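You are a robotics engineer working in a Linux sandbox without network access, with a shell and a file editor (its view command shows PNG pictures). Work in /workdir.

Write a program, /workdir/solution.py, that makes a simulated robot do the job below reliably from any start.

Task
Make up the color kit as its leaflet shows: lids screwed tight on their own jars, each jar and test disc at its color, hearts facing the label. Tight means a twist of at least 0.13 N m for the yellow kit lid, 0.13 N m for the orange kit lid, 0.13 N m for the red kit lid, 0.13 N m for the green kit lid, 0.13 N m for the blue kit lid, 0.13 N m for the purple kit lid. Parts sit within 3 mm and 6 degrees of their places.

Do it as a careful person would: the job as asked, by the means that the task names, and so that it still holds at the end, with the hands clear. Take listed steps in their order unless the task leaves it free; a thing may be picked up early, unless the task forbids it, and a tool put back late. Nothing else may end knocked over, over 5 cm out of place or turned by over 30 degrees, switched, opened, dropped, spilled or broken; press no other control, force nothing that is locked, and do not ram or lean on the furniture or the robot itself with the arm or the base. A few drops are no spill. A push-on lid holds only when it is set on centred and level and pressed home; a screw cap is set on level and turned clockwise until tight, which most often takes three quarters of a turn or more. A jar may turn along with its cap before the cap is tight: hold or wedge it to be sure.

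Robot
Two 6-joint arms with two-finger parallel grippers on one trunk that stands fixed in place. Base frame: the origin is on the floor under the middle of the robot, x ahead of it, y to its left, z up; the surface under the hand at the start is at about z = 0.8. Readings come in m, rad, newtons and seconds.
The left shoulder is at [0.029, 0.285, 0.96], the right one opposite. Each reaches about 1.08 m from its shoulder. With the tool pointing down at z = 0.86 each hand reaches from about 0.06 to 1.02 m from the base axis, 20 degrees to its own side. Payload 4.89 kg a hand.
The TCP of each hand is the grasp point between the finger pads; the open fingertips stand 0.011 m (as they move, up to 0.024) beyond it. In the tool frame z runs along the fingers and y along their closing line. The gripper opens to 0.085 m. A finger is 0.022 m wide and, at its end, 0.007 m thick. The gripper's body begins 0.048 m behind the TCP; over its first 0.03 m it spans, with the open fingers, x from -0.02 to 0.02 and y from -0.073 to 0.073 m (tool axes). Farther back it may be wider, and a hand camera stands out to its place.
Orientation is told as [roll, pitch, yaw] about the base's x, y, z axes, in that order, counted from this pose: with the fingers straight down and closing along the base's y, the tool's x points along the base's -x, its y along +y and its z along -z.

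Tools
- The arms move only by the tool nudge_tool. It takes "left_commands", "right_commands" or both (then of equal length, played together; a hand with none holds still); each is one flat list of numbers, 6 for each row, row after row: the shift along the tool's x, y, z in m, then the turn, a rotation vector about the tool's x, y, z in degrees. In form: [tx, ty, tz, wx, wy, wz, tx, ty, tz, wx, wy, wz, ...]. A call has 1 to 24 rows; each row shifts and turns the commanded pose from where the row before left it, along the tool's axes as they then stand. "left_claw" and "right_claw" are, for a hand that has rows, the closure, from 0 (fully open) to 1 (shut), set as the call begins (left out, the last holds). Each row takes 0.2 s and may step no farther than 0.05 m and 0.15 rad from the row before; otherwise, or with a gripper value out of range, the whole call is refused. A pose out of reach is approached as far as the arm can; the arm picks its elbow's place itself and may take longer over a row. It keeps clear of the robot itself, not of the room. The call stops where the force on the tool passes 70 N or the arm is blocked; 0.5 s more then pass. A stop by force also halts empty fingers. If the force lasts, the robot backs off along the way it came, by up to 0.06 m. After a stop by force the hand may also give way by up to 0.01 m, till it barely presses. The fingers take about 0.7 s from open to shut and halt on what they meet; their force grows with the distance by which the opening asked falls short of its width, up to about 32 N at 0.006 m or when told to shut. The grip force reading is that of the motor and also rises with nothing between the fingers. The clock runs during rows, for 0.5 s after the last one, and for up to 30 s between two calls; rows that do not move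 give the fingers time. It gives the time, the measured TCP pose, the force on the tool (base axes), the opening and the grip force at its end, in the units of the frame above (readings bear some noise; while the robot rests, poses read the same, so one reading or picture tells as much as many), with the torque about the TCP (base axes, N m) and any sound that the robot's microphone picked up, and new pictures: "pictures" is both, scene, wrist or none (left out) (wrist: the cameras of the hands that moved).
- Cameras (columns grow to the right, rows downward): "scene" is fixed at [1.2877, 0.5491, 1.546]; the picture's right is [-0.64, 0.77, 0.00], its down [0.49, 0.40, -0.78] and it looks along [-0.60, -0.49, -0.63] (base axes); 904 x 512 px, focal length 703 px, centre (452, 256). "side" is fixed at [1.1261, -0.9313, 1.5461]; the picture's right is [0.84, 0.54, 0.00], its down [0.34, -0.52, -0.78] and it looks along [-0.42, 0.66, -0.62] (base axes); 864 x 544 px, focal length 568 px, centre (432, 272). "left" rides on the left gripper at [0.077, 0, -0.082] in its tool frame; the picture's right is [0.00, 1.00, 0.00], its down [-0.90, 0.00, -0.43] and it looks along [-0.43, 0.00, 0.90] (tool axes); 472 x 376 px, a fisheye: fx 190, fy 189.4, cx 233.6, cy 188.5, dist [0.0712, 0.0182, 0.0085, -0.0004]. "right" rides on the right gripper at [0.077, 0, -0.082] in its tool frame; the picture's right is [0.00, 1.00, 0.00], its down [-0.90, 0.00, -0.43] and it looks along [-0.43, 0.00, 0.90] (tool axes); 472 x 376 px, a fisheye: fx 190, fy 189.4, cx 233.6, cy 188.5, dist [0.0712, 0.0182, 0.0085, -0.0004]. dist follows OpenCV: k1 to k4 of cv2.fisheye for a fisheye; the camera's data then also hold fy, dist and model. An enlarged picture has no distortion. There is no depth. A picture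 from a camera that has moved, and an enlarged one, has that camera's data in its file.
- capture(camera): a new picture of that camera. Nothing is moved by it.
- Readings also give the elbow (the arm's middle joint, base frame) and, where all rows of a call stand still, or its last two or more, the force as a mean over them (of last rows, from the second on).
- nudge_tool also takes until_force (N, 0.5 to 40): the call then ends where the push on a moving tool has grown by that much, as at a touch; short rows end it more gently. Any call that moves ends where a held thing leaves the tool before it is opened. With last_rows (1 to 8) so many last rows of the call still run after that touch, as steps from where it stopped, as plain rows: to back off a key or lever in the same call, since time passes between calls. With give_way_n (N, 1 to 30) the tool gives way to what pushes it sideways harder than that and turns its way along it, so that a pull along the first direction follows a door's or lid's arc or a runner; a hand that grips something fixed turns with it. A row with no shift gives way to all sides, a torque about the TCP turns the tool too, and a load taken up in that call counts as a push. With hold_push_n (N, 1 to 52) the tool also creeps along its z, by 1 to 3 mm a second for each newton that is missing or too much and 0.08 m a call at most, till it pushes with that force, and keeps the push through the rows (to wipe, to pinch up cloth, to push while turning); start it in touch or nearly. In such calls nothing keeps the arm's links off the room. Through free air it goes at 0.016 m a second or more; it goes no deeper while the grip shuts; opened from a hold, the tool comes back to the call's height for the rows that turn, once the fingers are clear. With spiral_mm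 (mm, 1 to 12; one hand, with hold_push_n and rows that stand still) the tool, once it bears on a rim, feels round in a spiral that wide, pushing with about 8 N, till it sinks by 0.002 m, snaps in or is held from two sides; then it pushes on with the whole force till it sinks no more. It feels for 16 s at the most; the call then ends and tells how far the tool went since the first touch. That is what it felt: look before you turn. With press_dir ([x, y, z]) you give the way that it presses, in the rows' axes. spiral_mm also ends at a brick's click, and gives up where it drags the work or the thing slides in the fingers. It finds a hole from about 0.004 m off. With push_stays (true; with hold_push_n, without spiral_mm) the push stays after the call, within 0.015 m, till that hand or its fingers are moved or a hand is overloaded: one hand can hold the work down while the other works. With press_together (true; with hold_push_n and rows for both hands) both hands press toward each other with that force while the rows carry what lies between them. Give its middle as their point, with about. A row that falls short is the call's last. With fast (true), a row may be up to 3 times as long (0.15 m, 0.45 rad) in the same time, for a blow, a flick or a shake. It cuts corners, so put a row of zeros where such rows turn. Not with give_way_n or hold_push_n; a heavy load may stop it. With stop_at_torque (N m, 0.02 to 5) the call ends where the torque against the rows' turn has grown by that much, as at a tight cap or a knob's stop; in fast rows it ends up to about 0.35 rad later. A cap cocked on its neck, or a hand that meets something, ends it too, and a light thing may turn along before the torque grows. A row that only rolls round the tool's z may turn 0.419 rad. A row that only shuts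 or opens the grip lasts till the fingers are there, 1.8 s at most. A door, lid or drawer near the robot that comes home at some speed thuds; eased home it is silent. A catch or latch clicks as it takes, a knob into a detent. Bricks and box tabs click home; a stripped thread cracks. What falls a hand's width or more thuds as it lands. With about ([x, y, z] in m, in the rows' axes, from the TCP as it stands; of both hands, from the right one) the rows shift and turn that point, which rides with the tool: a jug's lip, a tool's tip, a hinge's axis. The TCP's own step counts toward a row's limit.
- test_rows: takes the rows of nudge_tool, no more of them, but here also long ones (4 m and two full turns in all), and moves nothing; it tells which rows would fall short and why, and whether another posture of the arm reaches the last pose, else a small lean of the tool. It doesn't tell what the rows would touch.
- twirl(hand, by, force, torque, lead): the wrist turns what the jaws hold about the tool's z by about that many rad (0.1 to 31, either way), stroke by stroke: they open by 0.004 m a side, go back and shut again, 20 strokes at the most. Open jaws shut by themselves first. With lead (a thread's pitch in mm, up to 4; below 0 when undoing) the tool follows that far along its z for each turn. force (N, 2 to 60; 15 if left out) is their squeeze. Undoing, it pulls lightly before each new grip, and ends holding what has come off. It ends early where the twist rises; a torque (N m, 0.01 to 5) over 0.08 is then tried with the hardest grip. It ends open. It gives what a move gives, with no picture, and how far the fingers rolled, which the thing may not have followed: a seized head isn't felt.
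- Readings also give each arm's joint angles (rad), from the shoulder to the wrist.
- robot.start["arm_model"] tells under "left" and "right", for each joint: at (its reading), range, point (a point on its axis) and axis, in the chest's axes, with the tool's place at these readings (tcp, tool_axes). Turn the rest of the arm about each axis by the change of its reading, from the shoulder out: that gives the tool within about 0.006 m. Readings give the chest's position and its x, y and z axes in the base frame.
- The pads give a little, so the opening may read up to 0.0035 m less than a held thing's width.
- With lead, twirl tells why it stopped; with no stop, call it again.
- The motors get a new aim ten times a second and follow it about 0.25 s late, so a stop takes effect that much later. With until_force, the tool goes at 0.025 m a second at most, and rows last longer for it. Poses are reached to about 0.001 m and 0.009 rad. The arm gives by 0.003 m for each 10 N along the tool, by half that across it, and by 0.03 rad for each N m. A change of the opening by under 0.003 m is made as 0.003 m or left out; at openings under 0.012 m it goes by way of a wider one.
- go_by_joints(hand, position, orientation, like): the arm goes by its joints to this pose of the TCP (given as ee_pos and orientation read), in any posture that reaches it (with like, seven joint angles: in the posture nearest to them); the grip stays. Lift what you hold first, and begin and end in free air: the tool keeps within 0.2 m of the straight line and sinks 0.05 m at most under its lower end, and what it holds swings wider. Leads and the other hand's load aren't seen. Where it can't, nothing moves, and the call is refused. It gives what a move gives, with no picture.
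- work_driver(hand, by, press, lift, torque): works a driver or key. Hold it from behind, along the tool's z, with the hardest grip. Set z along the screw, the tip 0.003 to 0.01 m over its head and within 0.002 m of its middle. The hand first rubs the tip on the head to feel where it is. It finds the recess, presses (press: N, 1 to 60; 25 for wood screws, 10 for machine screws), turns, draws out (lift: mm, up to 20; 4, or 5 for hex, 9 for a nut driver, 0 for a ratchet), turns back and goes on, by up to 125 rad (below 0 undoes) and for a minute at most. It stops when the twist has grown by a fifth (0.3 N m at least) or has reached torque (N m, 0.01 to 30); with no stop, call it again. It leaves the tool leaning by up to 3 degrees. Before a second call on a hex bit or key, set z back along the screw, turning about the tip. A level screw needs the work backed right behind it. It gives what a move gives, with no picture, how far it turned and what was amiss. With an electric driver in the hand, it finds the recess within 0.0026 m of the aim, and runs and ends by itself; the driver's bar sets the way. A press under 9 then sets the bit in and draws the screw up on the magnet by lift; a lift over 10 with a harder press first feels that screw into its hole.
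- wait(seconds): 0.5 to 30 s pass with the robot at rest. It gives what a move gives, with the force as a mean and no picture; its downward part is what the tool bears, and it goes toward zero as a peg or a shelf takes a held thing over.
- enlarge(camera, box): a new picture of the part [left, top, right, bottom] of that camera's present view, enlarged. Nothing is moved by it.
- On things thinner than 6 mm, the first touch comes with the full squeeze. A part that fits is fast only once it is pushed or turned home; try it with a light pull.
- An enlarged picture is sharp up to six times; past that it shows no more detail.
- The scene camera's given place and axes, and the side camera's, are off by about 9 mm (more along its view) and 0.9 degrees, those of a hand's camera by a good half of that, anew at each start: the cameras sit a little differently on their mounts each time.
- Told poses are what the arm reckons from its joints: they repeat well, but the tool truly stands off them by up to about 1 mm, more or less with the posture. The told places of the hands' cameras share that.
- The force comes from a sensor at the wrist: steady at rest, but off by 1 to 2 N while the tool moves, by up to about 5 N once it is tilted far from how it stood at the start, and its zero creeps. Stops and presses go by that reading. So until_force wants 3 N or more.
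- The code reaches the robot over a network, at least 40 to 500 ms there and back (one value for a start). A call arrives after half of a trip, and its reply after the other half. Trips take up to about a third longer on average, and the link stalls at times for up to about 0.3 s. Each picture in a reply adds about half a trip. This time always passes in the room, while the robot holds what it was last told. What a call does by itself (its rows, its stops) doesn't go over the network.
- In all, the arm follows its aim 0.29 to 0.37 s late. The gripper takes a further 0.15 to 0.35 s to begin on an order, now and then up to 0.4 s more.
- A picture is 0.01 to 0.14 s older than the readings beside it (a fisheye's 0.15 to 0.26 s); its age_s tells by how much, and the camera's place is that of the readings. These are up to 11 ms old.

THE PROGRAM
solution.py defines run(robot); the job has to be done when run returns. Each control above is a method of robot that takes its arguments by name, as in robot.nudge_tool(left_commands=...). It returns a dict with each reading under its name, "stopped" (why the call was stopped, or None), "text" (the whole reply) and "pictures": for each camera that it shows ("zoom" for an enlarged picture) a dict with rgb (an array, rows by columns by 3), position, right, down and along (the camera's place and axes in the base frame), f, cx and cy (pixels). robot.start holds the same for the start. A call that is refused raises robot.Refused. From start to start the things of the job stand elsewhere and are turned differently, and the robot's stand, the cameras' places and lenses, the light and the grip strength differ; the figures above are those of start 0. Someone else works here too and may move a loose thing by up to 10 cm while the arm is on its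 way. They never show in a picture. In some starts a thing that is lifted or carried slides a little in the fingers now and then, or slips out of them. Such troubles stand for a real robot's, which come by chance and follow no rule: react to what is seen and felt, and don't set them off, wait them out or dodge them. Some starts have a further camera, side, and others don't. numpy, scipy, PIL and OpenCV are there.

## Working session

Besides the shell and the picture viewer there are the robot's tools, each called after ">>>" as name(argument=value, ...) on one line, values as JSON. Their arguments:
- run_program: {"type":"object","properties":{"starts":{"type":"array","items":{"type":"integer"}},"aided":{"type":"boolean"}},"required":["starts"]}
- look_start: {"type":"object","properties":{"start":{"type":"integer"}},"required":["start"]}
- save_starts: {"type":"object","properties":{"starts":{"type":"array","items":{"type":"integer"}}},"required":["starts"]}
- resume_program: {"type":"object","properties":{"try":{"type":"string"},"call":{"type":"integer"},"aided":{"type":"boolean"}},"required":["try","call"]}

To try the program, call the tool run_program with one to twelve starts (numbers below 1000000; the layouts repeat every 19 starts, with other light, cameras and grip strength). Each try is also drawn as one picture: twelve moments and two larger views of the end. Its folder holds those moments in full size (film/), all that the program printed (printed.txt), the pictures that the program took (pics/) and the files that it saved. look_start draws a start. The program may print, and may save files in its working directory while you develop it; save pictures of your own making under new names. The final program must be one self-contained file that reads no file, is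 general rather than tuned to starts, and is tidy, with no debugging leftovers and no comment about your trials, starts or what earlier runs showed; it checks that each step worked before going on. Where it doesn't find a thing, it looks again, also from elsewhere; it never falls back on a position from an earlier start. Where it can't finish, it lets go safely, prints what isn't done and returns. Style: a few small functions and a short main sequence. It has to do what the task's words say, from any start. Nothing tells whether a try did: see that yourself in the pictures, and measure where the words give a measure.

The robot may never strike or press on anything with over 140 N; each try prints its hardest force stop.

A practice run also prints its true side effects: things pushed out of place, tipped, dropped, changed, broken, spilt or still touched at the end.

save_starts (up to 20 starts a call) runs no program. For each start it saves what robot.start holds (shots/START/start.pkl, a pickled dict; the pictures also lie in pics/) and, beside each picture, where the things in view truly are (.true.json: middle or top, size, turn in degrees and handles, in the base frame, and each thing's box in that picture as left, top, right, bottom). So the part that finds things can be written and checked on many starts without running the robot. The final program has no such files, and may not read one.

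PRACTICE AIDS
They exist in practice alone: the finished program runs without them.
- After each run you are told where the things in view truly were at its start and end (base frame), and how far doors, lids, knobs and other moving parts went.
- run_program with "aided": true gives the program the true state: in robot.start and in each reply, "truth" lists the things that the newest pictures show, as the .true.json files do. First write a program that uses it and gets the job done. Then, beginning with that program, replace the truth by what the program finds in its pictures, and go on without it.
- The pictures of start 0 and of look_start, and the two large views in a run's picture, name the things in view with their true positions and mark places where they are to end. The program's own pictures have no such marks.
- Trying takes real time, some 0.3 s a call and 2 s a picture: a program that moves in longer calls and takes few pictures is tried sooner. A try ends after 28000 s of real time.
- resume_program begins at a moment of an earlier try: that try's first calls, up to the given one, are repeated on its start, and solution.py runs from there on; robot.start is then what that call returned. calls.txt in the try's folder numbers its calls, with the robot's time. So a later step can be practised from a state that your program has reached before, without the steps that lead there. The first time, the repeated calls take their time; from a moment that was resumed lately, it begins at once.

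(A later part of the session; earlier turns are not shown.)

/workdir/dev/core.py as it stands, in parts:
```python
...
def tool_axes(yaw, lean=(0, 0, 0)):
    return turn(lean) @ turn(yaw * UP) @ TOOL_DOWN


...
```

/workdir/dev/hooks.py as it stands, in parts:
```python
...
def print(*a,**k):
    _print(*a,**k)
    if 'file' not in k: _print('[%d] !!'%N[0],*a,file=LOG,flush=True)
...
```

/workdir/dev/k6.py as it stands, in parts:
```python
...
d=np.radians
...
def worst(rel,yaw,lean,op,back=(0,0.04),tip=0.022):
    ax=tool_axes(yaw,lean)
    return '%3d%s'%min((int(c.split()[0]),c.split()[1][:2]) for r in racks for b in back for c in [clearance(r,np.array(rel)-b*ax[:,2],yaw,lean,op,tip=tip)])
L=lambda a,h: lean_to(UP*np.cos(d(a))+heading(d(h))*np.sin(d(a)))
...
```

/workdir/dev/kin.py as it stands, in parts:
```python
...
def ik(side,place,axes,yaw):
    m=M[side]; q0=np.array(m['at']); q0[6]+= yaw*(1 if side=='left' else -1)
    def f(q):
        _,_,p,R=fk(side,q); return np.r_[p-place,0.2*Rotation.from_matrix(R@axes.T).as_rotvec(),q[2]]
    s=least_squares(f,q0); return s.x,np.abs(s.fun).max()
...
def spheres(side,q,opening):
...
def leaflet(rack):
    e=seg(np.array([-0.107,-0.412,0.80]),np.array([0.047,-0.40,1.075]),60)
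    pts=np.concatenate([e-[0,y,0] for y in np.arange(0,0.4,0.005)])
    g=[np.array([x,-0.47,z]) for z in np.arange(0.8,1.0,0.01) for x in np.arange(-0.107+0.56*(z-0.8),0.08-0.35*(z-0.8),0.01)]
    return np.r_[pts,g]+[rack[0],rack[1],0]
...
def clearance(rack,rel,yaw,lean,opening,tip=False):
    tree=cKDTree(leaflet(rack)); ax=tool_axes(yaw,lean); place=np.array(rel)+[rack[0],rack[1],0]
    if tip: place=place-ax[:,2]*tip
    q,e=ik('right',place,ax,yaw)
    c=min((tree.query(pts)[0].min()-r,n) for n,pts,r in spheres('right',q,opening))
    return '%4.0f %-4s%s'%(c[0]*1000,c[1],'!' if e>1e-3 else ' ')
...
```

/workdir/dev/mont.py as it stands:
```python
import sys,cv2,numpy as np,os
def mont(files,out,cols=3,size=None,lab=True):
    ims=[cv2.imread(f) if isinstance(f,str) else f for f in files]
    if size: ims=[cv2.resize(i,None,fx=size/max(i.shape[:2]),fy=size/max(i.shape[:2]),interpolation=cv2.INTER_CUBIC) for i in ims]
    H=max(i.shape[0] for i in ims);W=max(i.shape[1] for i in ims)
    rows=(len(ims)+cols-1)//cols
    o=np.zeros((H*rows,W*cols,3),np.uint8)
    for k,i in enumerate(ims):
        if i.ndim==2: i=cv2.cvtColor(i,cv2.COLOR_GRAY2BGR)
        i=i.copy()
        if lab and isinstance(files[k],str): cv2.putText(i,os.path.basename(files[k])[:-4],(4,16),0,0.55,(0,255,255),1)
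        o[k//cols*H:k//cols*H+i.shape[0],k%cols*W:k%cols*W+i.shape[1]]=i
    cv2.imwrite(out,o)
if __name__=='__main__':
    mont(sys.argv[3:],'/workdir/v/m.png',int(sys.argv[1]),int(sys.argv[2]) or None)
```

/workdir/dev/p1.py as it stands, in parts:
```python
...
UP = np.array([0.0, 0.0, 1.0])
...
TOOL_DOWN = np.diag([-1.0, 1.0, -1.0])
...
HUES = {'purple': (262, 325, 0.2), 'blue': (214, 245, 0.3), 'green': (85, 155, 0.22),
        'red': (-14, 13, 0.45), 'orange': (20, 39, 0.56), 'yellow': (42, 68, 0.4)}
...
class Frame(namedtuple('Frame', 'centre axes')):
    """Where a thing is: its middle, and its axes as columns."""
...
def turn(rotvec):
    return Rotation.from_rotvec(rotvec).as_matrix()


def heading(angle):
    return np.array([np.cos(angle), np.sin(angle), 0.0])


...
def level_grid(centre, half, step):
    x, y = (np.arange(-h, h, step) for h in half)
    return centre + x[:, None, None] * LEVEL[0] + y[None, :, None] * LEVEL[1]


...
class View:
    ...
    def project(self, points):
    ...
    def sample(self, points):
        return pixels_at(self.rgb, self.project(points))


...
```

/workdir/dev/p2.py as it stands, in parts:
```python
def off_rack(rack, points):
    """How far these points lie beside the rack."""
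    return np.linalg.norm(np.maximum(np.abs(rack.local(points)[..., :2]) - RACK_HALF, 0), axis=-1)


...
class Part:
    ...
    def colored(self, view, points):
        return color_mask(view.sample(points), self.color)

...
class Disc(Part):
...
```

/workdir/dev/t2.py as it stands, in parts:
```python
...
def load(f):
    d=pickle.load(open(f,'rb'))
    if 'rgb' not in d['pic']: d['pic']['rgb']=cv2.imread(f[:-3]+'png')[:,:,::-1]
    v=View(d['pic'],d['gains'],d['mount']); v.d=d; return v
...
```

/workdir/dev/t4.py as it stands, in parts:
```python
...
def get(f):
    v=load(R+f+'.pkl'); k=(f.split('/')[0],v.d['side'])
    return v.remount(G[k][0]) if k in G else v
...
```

```bash
cd /workdir/dev; cat > k11.py <<'E'
from k6 import *
xs=(-0.045,0.0,0.03,0.07,0.11,0.15)
print(xs)
for a in (50,55,60):
  for y in (75,90,105,120):
    print('up cam lean',a,'toward',y,[worst((x,-0.363,0.835),d(y),L(a,y),0.043,(0,0.055,0.1)) for x in xs])
for a in (25,35):
  for y in (0,45,90,135,180,-90): print('lying lean',a,'cap toward',y,[worst((x,-0.346,0.808),d(y+180) if y>0 else d(180+y),L(a,y),0.043,(0,0.055,0.1)) for x in (0.145,)])
for rack in racks+[(0.627,-0.05),(0.577,-0.05)]:
  for y in (90,150,165,180,195):
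    ax=tool_axes(d(y),L(55,y)); q,e=ik('right',np.array([rack[0]+0.048,rack[1]-0.088,0.835])-0.022*ax[:,2],ax,d(y)); print(rack,y,q.round(2),round(e,4),clearance(rack,(0.048,-0.088,0.835),d(y),L(55,y),0.037,0.022))
E
python3 k11.py; python3 - <<'E'
import cv2,numpy as np
a=cv2.imread('/workdir/shots/10/pics/000_scene.png'); b=cv2.imread('/workdir/shots/10/pics/000_right.png')
a=cv2.resize(a[100:330,150:500],None,fx=2.2,fy=2.2); b=cv2.resize(b,None,fx=a.shape[0]/376,fy=a.shape[0]/376)
cv2.imwrite('/workdir/v/m.png',np.hstack([a,b[:a.shape[0]]]))
E
```

```text
(-0.045, 0.0, 0.03, 0.07, 0.11, 0.15)
up cam lean 50 toward 75 [' 38w1', ' 22w1', ' 21w1', ' 30w1', ' 27fo', ' 18fo']
up cam lean 50 toward 90 [' 41fi', ' 43w1', ' 31w1', ' 25w1', ' 33w1', ' 33fo']
up cam lean 50 toward 105 [' 35fi', ' 55fi', ' 45w1', ' 25w1', ' 17w1', ' 26w1']
up cam lean 50 toward 120 [' 31fi', ' 41fi', ' 53fi', ' 30w1', '  8w1', '  1w1']
up cam lean 55 toward 75 [' 43w1', ' 36w1', ' 39w1', ' 44fo', ' 35fo', ' 24fo']
up cam lean 55 toward 90 [' 41fi', ' 49w1', ' 41w1', ' 40w1', ' 50w1', ' 43fo']
up cam lean 55 toward 105 [' 36fi', ' 57fi', ' 49w1', ' 34w1', ' 31w1', ' 41w1']
up cam lean 55 toward 120 [' 31fi', ' 43fi', ' 56fi', ' 32w1', ' 15w1', ' 14w1']
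up cam lean 60 toward 75 [' 49fi', ' 51w1', ' 55w1', ' 52fo', ' 42fo', ' 29fo']
up cam lean 60 toward 90 [' 42fi', ' 58w1', ' 54w1', ' 56w1', ' 60fo', ' 51fo']
up cam lean 60 toward 105 [' 36fi', ' 59fi', ' 55w1', ' 44w1', ' 43w1', ' 55fo']
up cam lean 60 toward 120 [' 32fi', ' 46fi', ' 57w1', ' 35w1', ' 23w1', ' 27w1']
lying lean 25 cap toward 0 ['-19fo']
lying lean 25 cap toward 45 ['-18fo']
lying lean 25 cap toward 90 ['-23w1']
lying lean 25 cap toward 135 ['-24w1']
lying lean 25 cap toward 180 ['  7w1']
lying lean 25 cap toward -90 ['-41w1']
lying lean 35 cap toward 0 ['-37fo']
lying lean 35 cap toward 45 ['-38fo']
lying lean 35 cap toward 90 ['  8fo']
lying lean 35 cap toward 135 ['-25w1']
lying lean 35 cap toward 180 [' 15w2']
lying lean 35 cap toward -90 ['-41w2']
(0.527, -0.05) 90 [ 0.58  0.78 -0.    1.38  1.49  2.33 -0.72] 0.0  288 fore 
(0.527, -0.05) 150 [ 0.61  0.65 -0.    2.1   3.3   2.4  -2.26] 0.0  224 w1   
(0.527, -0.05) 165 [ 0.54  0.67  0.    2.21  3.66  2.2  -2.61] 0.0  186 w1   
(0.527, -0.05) 180 [ 0.42  0.67 -0.    2.31  3.89  1.91 -2.89] 0.0  145 w1   
(0.527, -0.05) 195 [ 0.28  0.66  0.    2.38  4.01  1.58 -3.13] 0.0  109 w1   
(0.677, 0.1) 90 [ 0.63  1.46 -0.   -0.    0.85  2.31 -0.73] 0.0097  233 fore!
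(0.677, 0.1) 150 [ 0.66  0.93 -0.    1.42  2.84  2.43 -2.19] 0.0  222 w1   
(0.677, 0.1) 165 [ 0.62  0.9  -0.    1.56  3.2   2.25 -2.54] 0.0  183 w1   
(0.677, 0.1) 180 [ 0.55  0.87 -0.    1.68  3.43  2.01 -2.8 ] 0.0  137 w1   
(0.677, 0.1) 195 [ 0.46  0.84 -0.    1.76  3.56  1.73 -3.03] 0.0   92 w1   
(0.683, 0.0) 90 [ 0.53  1.17  0.    0.61  1.15  2.36 -0.78] 0.0  282 fore 
(0.683, 0.0) 150 [ 0.53  0.85  0.    1.64  3.1   2.36 -2.35] 0.0  228 w1   
(0.683, 0.0) 165 [ 0.47  0.83 -0.    1.76  3.4   2.15 -2.66] 0.0  189 w1   
(0.683, 0.0) 180 [ 0.39  0.8  -0.    1.86  3.59  1.89 -2.91] 0.0  147 w1   
(0.683, 0.0) 195 [ 0.29  0.78 -0.    1.93  3.67  1.59 -3.13] 0.0  108 w1   
(0.48, 0.05) 90 [ 0.73  0.87 -0.    1.17  1.28  2.23 -0.57] 0.0  248 fore 
(0.48, 0.05) 150 [ 0.81  0.66 -0.    1.97  2.95  2.49 -1.97] 0.0  219 w1   
(0.48, 0.05) 165 [ 0.77  0.68  0.    2.09  3.4   2.35 -2.38] 0.0  179 w1   
(0.48, 0.05) 180 [ 0.69  0.68 -0.    2.2   3.71  2.12 -2.7 ] 0.0  133 w1   
(0.48, 0.05) 195 [ 0.57  0.68 -0.    2.29  3.9   1.82 -2.96] 0.0   84 w1   
(0.627, -0.05) 90 [ 0.51  0.94  0.    1.07  1.4   2.37 -0.8 ] 0.0  296 fore 
(0.627, -0.05) 150 [ 0.51  0.76  0.    1.88  3.27  2.35 -2.38] 0.0  229 w1   
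(0.627, -0.05) 165 [ 0.44  0.74 -0.    1.99  3.56  2.13 -2.69] 0.0  191 w1   
(0.627, -0.05) 180 [ 0.34  0.73 -0.    2.08  3.74  1.85 -2.94] 0.0  151 w1   
(0.627, -0.05) 195 [ 0.22  0.71 -0.    2.14  3.82  1.53 -3.17] 0.0  117 w1   
(0.577, -0.05) 90 [ 0.54  0.85 -0.    1.23  1.45  2.35 -0.76] 0.0  292 fore 
(0.577, -0.05) 150 [ 0.55  0.7   0.    1.99  3.29  2.38 -2.33] 0.0  227 w1   
(0.577, -0.05) 165 [ 0.48  0.7  -0.    2.1   3.62  2.16 -2.66] 0.0  188 w1   
(0.577, -0.05) 180 [ 0.38  0.69  0.    2.2   3.82  1.88 -2.92] 0.0  148 w1   
(0.577, -0.05) 195 [ 0.24  0.68  0.    2.27  3.91  1.55 -3.15] 0.0  113 w1   
```

View /workdir/v/m.png

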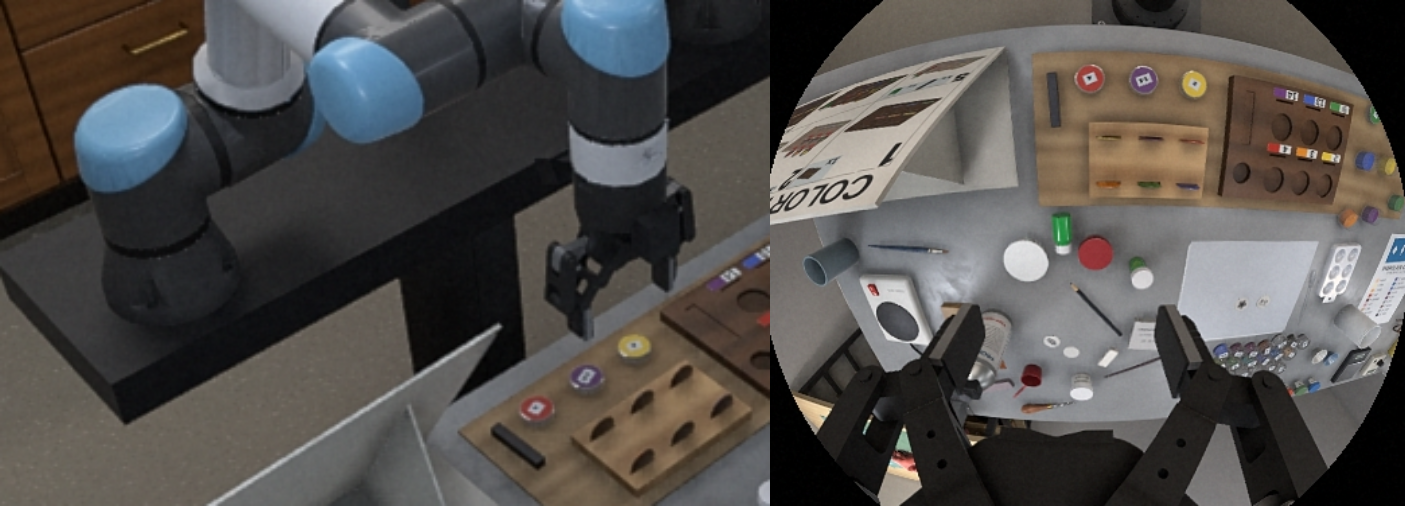

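```bash
cd /workdir/dev; cat > k12.py <<'E'
from k6 import *
import kin
xs=(-0.045,-0.02,0.0,0.02,0.04)
print(xs)
for a in (0,10,15,20,25,30): print('block ends lean',a,[worst((x,-0.356,0.8135),d(-90),L(a,90),0.085,(0,0.03,0.06,0.1),0.016) for x in xs])
for a in (15,25): print('block ends lean toward 110',a,[worst((x,-0.356,0.8135),d(-90),L(a,110),0.085,(0,0.03,0.06,0.1),0.016) for x in xs])
def left(rack,rel,ax,opening,back):
    tree=cKDTree(leaflet(rack)); place=np.array(rel)+[rack[0],rack[1],0]+back*ax[:,2]
    q,e=ik('left',place,ax@TOOL_DOWN,-3.0 if ax[0,0]<0 else 0)
    c=min((tree.query(pts)[0].min()-r,n) for n,pts,r in spheres('left',q,opening)); return '%4.0f %s %.3f'%(c[0]*1000,c[1],e),q.round(2)
for p in (30,35,45):
  for r in (0,8,12):
    ax=turn(np.pi*UP)@turn(d([r,p,0]))
    print(p,r,ax[:,2].round(2),left((0.571,0.056),(0.145,-0.346,0.812),ax,0.04,0.022),left((0.571,0.056),(0.145,-0.346,0.812),ax,0.04,0.08)[0])
E
python3 k12.py
```

```text
(-0.045, -0.02, 0.0, 0.02, 0.04)
block ends lean 0 [' 11bo', '  7w3', '  6w3', '  4w3', '  2w3']
block ends lean 10 [' 29bo', ' 31w3', ' 34w3', ' 34w2', ' 33w1']
block ends lean 15 [' 38bo', ' 40bo', ' 45w3', ' 44w1', ' 27w1']
block ends lean 20 [' 45fi', ' 49bo', ' 54bo', ' 37w1', ' 21w1']
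block ends lean 25 [' 46fi', ' 50fi', ' 47w1', ' 30w1', ' 13w1']
block ends lean 30 [' 47fi', ' 51fi', ' 39w1', ' 22w1', '  6w1']
block ends lean toward 110 15 [' 38bo', ' 37bo', ' 41bo', ' 45w3', ' 43w1']
block ends lean toward 110 25 [' 44fi', ' 50fi', ' 56fi', ' 55w1', ' 38w1']
30 0 [-0.5   0.    0.87] ('  38 w3 0.000', array([ 0.78,  1.23, -0.  ,  0.6 ,  2.22,  1.93, -2.43]))   15 w3 0.000
30 8 [-0.5   0.13  0.86] ('  58 w3 0.000', array([ 0.75,  1.16,  0.  ,  0.78,  2.42,  1.82, -2.45]))   47 w3 0.000
30 12 [-0.5   0.2   0.85] ('  69 w3 0.000', array([ 0.74,  1.13, -0.  ,  0.85,  2.51,  1.76, -2.46]))   62 w3 0.000
35 0 [-0.57  0.    0.82] ('  33 w3 0.000', array([ 0.8 ,  1.22,  0.  ,  0.67,  2.34,  1.99, -2.44]))   15 w3 0.000
35 8 [-0.57  0.13  0.81] ('  54 w3 0.000', array([ 0.77,  1.16, -0.  ,  0.83,  2.54,  1.88, -2.46]))   46 w3 0.000
35 12 [-0.57  0.2   0.8 ] ('  65 w3 0.000', array([ 0.75,  1.13,  0.  ,  0.89,  2.63,  1.82, -2.47]))   60 w3 0.000
45 0 [-0.71  0.    0.71] ('  28 w3 0.000', array([ 0.83,  1.23, -0.  ,  0.77,  2.59,  2.12, -2.48]))   17 w3 0.000
45 8 [-0.7   0.13  0.7 ] ('  48 w3 0.000', array([ 0.8 ,  1.18,  0.  ,  0.89,  2.77,  2.  , -2.5 ]))   44 w3 0.000
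45 12 [-0.7   0.19  0.69] ('  60 w3 0.000', array([ 0.79,  1.16,  0.  ,  0.95,  2.85,  1.94, -2.5 ]))   57 w3 0.000
```

```bash
cd /workdir; grep -n "green disc" runs/017_start4/log.txt | head; awk '/== green disc/{f=1} f{print; n++} n>14{exit}' runs/017_start4/log.txt | cut -c1-170; cat dev/t2.py | head -20; cat dev/ed.py
```

```text
405:[714] == green disc clock 1399.0 real 3759
415:[736] !! green disc: not found
427:[762] !! green disc: not found
439:[788] !! green disc: not found
808:[1214] == green disc clock 2262.9 real 5665
828:[1237] !! green disc: not found
849:[1261] !! green disc: not found
870:[1285] !! green disc: not found
1118:[1541] !! Not done: purple disc, green disc, red disc, graphite block, green bottle.
[714] == green disc clock 1399.0 real 3759
[718]   sight 0.3 [657.1, -164.7, 825.9] y-95.4 t6.8 roll -0.3 lean -6.8 ('true', [562.0, -174.0, 826.0], -92.0, 5)
[719]   sight 0.2 [481.2, 137.2, 827.1] y-18.6 t4.2 roll 2.1 lean 3.6 ('true', [562.0, -174.0, 826.0], -92.0, 5)
[723]   sight 0.2 [582.3, -301.2, 826.2] y126.7 t0.0 roll -0.0 lean -0.0 ('true', [562.0, -174.0, 826.0], -92.0, 5)
[724]   sight 0.4 [421.9, 103.6, 825.7] y-2.4 t4.5 roll 3.4 lean 2.9 ('true', [562.0, -174.0, 826.0], -92.0, 5)
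[725]   sight 0.9 [469.4, 147.8, 826.1] y-76.2 t0.1 roll 0.1 lean 0.1 ('true', [562.0, -174.0, 826.0], -92.0, 5)
[731]   sight 0.3 [422.7, 122.5, 825.5] y170.1 t1.5 roll 0.1 lean 1.5 ('true', [562.0, -174.0, 826.0], -92.0, 5)
[732]   sight 0.2 [467.5, 123.8, 826.4] y-154.1 t2.0 roll 1.9 lean -0.8 ('true', [562.0, -174.0, 826.0], -92.0, 5)
[735]   sight 0.4 [478.8, 121.9, 825.6] y2.1 t5.9 roll 1.5 lean -5.7 ('true', [562.0, -174.0, 826.0], -92.0, 5)
[736]   sight 0.2 [422.9, 126.0, 825.6] y-2.8 t4.7 roll 1.9 lean -4.3 ('true', [562.0, -174.0, 826.0], -92.0, 5)
[736] !! green disc: not found
[737]     l [] [568.7, 296.4, 1050.1] y0.4 t0.4 F [-0.4, -0.9, -0.9] Tz 0.01 w 0.0137  
[743]   sight 0.2 [422.8, 99.3, 825.9] y173.7 t2.0 roll 1.7 lean 1.1 ('true', [562.0, -174.0, 826.0], -92.0, 5)
[744]   sight 0.2 [653.5, -181.0, 826.1] y-80.0 t0.1 roll 0.1 lean -0.0 ('true', [562.0, -174.0, 826.0], -92.0, 5)
[745]   sight 0.4 [469.1, 140.9, 825.6] y-173.8 t2.9 roll 2.5 lean 1.5 ('true', [562.0, -174.0, 826.0], -92.0, 5)
import sys,pickle; sys.path.insert(0,'/workdir/dev')
src=''.join(open(f'/workdir/dev/{n}.py').read() for n in('p1','p2','p3')); exec(src)
np.set_printoptions(suppress=True,linewidth=200)
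def load(f):
    d=pickle.load(open(f,'rb'))
    if 'rgb' not in d['pic']: d['pic']['rgb']=cv2.imread(f[:-3]+'png')[:,:,::-1]
    v=View(d['pic'],d['gains'],d['mount']); v.d=d; return v
if __name__=='__main__':
  for f in ('011_start6/lsurvey','011_start6/rsurvey','011_start10/rsurvey','011_start10/lsurvey'):
    v=load(f'/workdir/runs/{f}.pkl'); r=spot_rack(v); print(f,r.centre)
    for part in [Jar(c) for c in HUES]+[Disc('red'),Disc('green'),Block('graphite'),Bottle('green')]:
        print('  ',part,[((p.centre-r.centre)[:2]*1000).round().astype(int).tolist() for p in candidates(v,r,part)])
def ed(name,*pairs):
    p=f'/workdir/dev/{name}.py'; s=open(p).read()
    for a,b in zip(pairs[::2],pairs[1::2]):
        if isinstance(a,tuple):
            i=s.index(a[0]); j=s.index(a[1],i); s=s[:i]+b+s[j:]
        else:
            assert s.count(a)==1,(name,s.count(a),a); s=s.replace(a,b)
    open(p,'w').write(s)
```

```bash
cd /workdir/dev; ls ../runs/017_start4/p07[12]*.pkl; cat > t14.py <<'E'
from t4 import *
ims=[]
for n in (717,722):
    import os
    f='017_start4/p%04d'%n
    v=get(f); rack=Frame(*v.d['rack']); part=Disc('green')
    pts=level_grid(np.array([0.54,-0.17,0.831]),(0.11,0.11),0.001)
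    rgb=v.sample(pts); m=part.colored(v,pts)
    ims+=[cv2.resize((rgb[:,:,::-1]*255).astype(np.uint8),None,fx=2,fy=2),cv2.resize(np.dstack([m*255]*3).astype(np.uint8),None,fx=2,fy=2)]
    h=cv2.cvtColor(v.sample(np.array([[[0.562,-0.174+y,0.831] for y in (-0.008,0,0.008)]])),cv2.COLOR_RGB2HSV); print(v.eye.centre,h.round(2))
cv2.imwrite('/workdir/v/m.png',np.vstack([np.hstack(ims[:2]),np.hstack(ims[2:])]))
E
python3 t14.py
```

```text
../runs/017_start4/p0712.pkl
../runs/017_start4/p0714.pkl
../runs/017_start4/p0717.pkl
../runs/017_start4/p0718.pkl
../runs/017_start4/p0719.pkl
../runs/017_start4/p0722.pkl
../runs/017_start4/p0723.pkl
../runs/017_start4/p0724.pkl
../runs/017_start4/p0725.pkl
[ 0.37541892 -0.1537823   1.08175779] [[[83.02  0.59  0.22]
  [82.25  0.61  0.21]
  [86.83  0.55  0.25]]]
[ 0.50472032 -0.16378617  1.18235812] [[[37.15  0.49  0.39]
  [39.1   0.43  0.42]
  [39.82  0.51  0.37]]]
```

View /workdir/v/m.png

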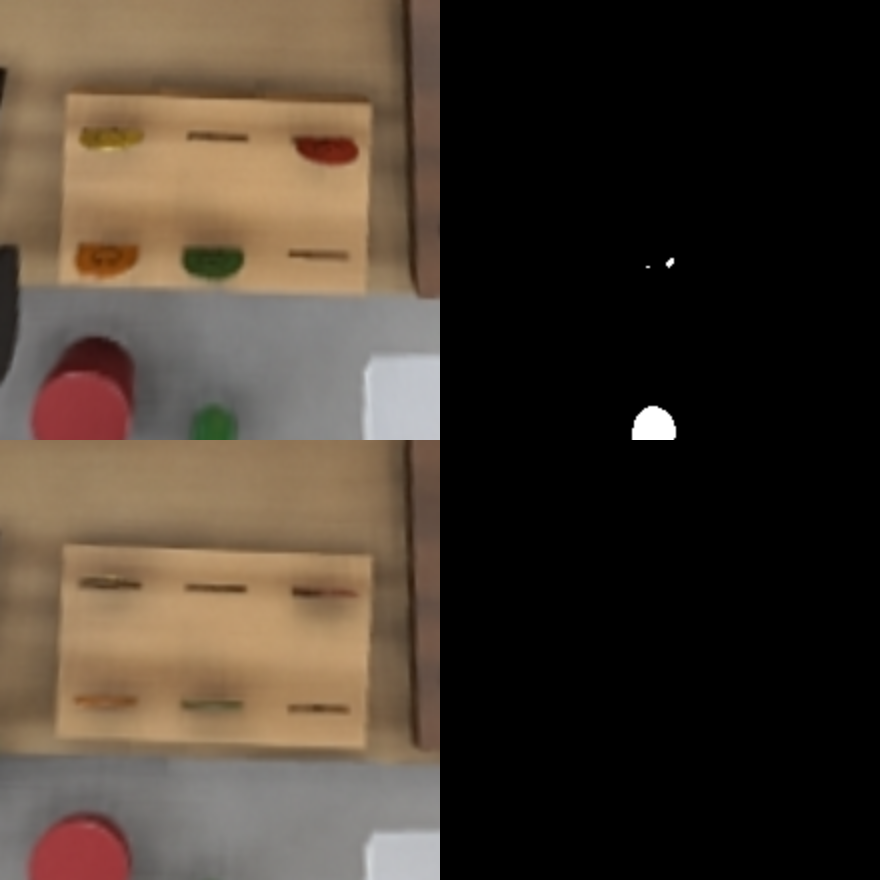

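```bash
cd /workdir/dev; cat > t15.py <<'E'
from t4 import *
import json
S={c:{} for c in HUES}
def add(v,T,key):
    for c in HUES:
        t=T.get(c+' test disc')
        if not t or t['tilt']>20: continue
        p=np.array(t['centre']); n=heading(np.radians(t['yaw']-90)); d=v.eye.centre-p
        if n@d/np.linalg.norm(d)<0.33 or np.linalg.norm(d)>0.45 or p[1]>T.get('color kit rack',{'centre':[0,9]})['centre'][1]-0.13: continue
        pts=np.array([[p+[0,y,z] for y in (-0.01,0.01)] for z in(0.002,0.006)])
        uv=v.project(pts)
        if uv.min()<5 or (uv>np.array(v.rgb.shape[1::-1])-5).any(): continue
        h=cv2.cvtColor(np.median(v.sample(pts).reshape(-1,3),0)[None,None].astype(np.float32),cv2.COLOR_RGB2HSV)[0,0]
        if h[0]>340: h[0]-=360
        S[c].setdefault(key,[]).append(h)
for run in sorted(glob.glob(R+'01[2-7]_start*')):
    for f in sorted(glob.glob(run+'/p0*.pkl')):
        d=pickle.load(open(f,'rb'))
        if 'truth' not in d['readings'] or not any('disc' in t['name'] for t in d['readings']['truth']) or not d['mount'].any(): continue
        add(load(f),{t['name']:t for t in d['readings']['truth']},run[-10:]+d['side'][0])
for c in HUES:
    print(c,HUES[c])
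    for k,v in S[c].items(): print('   ',k,len(v),np.median(v,0).round(2))
E
python3 t15.py
```

```text
purple (262, 325, 0.2)
    012_start0r 8 [331.4    0.47   0.33]
    012_start6r 6 [323.59   0.45   0.36]
    013_start0r 6 [321.46   0.45   0.36]
    013_start6r 4 [323.5    0.46   0.37]
    017_start1r 7 [318.56   0.46   0.31]
    017_start4r 7 [320.     0.47   0.27]
    017_start5r 7 [322.36   0.47   0.27]
    017_start7r 9 [318.4    0.45   0.35]
blue (214, 245, 0.3)
    012_start0r 6 [247.08   0.3    0.34]
    012_start6r 4 [240.51   0.35   0.39]
    013_start0r 4 [233.26   0.46   0.44]
    013_start6r 4 [235.33   0.41   0.41]
    015_start0r 3 [31.6   0.17  0.23]
    017_start1r 11 [236.26   0.41   0.34]
    017_start4r 8 [236.08   0.44   0.33]
    017_start5r 8 [237.08   0.45   0.37]
    017_start7r 13 [236.67   0.43   0.39]
green (85, 155, 0.22)
    012_start0r 7 [77.2   0.51  0.34]
    012_start6r 5 [84.9   0.54  0.37]
    013_start0r 5 [94.64  0.53  0.37]
    013_start6r 5 [90.15  0.53  0.37]
    015_start0r 2 [53.44  0.22  0.29]
    017_start1r 10 [91.97  0.55  0.31]
    017_start4r 16 [84.99  0.58  0.25]
    017_start5r 9 [89.6   0.56  0.3 ]
    017_start7r 12 [90.7   0.54  0.34]
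red (-14, 13, 0.45)
    012_start0r 6 [11.17  0.84  0.48]
    012_start6r 4 [9.92 0.83 0.6 ]
    013_start0r 4 [9.18 0.82 0.59]
    013_start6r 4 [10.35  0.82  0.55]
    015_start0r 1 [35.08  0.22  0.11]
    017_start1r 11 [8.95 0.83 0.49]
    017_start4r 12 [10.78  0.84  0.42]
    017_start5r 12 [10.5   0.83  0.47]
    017_start7r 15 [9.78 0.82 0.55]
orange (20, 39, 0.56)
    012_start0r 6 [28.96  0.75  0.62]
    012_start6r 4 [28.13  0.8   0.67]
    013_start0r 4 [28.97  0.87  0.66]
    013_start6r 4 [28.52  0.84  0.66]
    017_start1r 13 [27.9   0.87  0.56]
    017_start4r 19 [28.    0.88  0.52]
    017_start5r 14 [28.89  0.88  0.58]
    017_start7r 18 [28.55  0.86  0.6 ]
yellow (42, 68, 0.4)
    012_start0r 6 [42.44  0.73  0.66]
    012_start6r 4 [42.97  0.71  0.72]
    013_start0r 4 [44.85  0.76  0.73]
    013_start6r 4 [43.37  0.74  0.72]
    017_start1r 14 [43.8   0.77  0.61]
    017_start4r 19 [41.2   0.78  0.55]
    017_start5r 15 [44.17  0.77  0.57]
    017_start7r 21 [44.69  0.75  0.68]
```

```bash
cd /workdir/dev; cat t11.py | head -40; cat > t16.py <<'E'
from t4 import *
S={}
def hsv(v,pts):
    uv=v.project(pts)
    if uv.min()<5 or (uv>np.array(v.rgb.shape[1::-1])-5).any(): return None
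    h=cv2.cvtColor(np.median(v.sample(pts).reshape(-1,3),0)[None,None].astype(np.float32),cv2.COLOR_RGB2HSV)[0,0]
    if h[0]>345: h[0]-=360
    return h
for run in sorted(glob.glob(R+'01[2-7]_start*')):
    for f in sorted(glob.glob(run+'/p0*.pkl')):
        d=pickle.load(open(f,'rb'))
        if 'truth' not in d['readings'] or not any('disc' in t['name'] for t in d['readings']['truth']) or not d['mount'].any() or 'dist' in d['pic']: continue
        v=load(f); rack=Frame(*d['rack']); T={t['name']:t for t in d['readings']['truth']}
        for c in HUES:
            t=T.get(c+' test disc')
            if not t or t['tilt']>20: continue
            p=np.array(t['centre']); n=heading(np.radians(t['yaw']-90)); e=v.eye.centre-p; s=np.cross(UP,n)
            if n@e/np.linalg.norm(e)<0.45 or np.linalg.norm(e)>0.25 or abs(s@e)>0.02: continue
            where='rack' if off_rack(rack,p)==0 else 'holder'
            for k,pts in((c,[[p+y*s+z*UP for y in(-0.011,0.011)] for z in(0.002,0.005)]),('front',[[p+y*s+x*n-0.006*UP for y in(-0.01,0.01)] for x in(0.003,0.005)]),('beside',[[p+y*s-x*n-0.006*UP for y in(-0.02,0.02)] for x in(0.003,0.006)])):
                h=hsv(v,np.array(pts))
                if h is not None: S.setdefault((where,k),[]).append(h)
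for k in sorted(S): a=np.array(S[k]); print(k,len(a),*[np.percentile(a[:,i],[0,10,50,90,100]).round(2) for i in range(3)])
E
python3 t16.py
```

```text
from t4 import *
ims=[]
S=[(f'011_start{s}/disc_{c}',c) for s in(6,10) for c in HUES]+[('012_start0/p0077','purple'),('013_start0/p0140','purple'),('013_start6/p0153','purple'),('013_start6/p0137','purple'),('013_start6/p0133','purple')]
for f,c in S:
    v=get(f); t=tr(v,c+' test disc'); p=Disc(c); row=[]
    for d in ((0.002,-0.002,0),(-0.002,0.001,0)):
        fr,s=fit_outline(v,p.outline,c,pose(np.add(t['centre'],d),np.radians(t['yaw']-90)),p.spread)
        l=np.degrees(fr.lean@turn(fr.yaw*UP))
        row.append('%s roll %4.1f lean %4.1f yaw %5.1f s %s'%(' '.join('%4.1f'%x for x in (fr.centre-t['centre'])*1000),l[0],l[1],np.degrees(wrap(fr.yaw))%360-270-t['yaw'],np.round(s,2)))
    print('%-22s %2d'%(f[4:],t['tilt']),' | '.join(row)); ims.append(draw(v,p.outline,fr))
mont(ims[:18],'/workdir/v/m.png',6,260)
('holder', 'beside') 31 [30.59 31.09 32.47 33.15 34.22] [0.42 0.43 0.44 0.46 0.47] [0.52 0.56 0.62 0.68 0.76]
('holder', 'blue') 6 [235.07 235.39 238.62 240.85 241.78] [0.34 0.36 0.41 0.46 0.47] [0.29 0.29 0.31 0.34 0.35]
('holder', 'front') 36 [  7.06  18.94  27.87  42.93 338.05] [0.18 0.42 0.48 0.63 0.68] [0.22 0.27 0.4  0.47 0.54]
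('holder', 'green') 3 [86.08 86.58 88.59 91.84 92.66] [0.56 0.56 0.57 0.59 0.59] [0.25 0.26 0.26 0.29 0.3 ]
('holder', 'orange') 5 [26.69 26.8  27.06 28.28 28.63] [0.88 0.89 0.9  0.91 0.92] [0.49 0.49 0.53 0.54 0.54]
('holder', 'purple') 8 [318.49 319.2  321.2  322.44 322.7 ] [0.45 0.46 0.47 0.48 0.48] [0.24 0.26 0.3  0.34 0.36]
('holder', 'red') 4 [ 9.19  9.47 10.28 11.01 11.27] [0.82 0.83 0.84 0.84 0.84] [0.4  0.42 0.46 0.49 0.5 ]
('holder', 'yellow') 4 [42.56 42.56 42.77 43.22 43.32] [0.79 0.8  0.81 0.83 0.84] [0.45 0.47 0.53 0.57 0.58]
('rack', 'beside') 39 [19.38 20.79 22.5  23.98 25.46] [0.23 0.25 0.39 0.43 0.46] [0.23 0.25 0.31 0.4  0.48]
('rack', 'blue') 6 [226.58 226.73 227.78 229.37 229.37] [0.51 0.52 0.55 0.6  0.6 ] [0.34 0.34 0.36 0.39 0.39]
('rack', 'front') 39 [  1.82   7.27  34.58 318.96 340.58] [0.19 0.32 0.5  0.75 0.8 ] [0.14 0.16 0.26 0.38 0.45]
('rack', 'green') 7 [107.21 107.42 108.89 113.45 113.62] [0.54 0.54 0.56 0.57 0.57] [0.26 0.26 0.27 0.35 0.4 ]
('rack', 'orange') 9 [25.73 26.15 26.73 27.55 28.26] [0.8  0.83 0.87 0.94 0.95] [0.42 0.42 0.48 0.51 0.51]
('rack', 'purple') 8 [294.92 301.19 304.96 305.97 306.29] [0.39 0.39 0.42 0.47 0.47] [0.24 0.24 0.26 0.31 0.37]
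('rack', 'red') 5 [4.59 4.78 5.24 5.54 5.65] [0.85 0.85 0.86 0.91 0.92] [0.31 0.32 0.32 0.33 0.33]
('rack', 'yellow') 4 [44.31 44.52 45.39 45.87 45.91] [0.79 0.8  0.83 0.84 0.85] [0.49 0.49 0.5  0.53 0.54]
```

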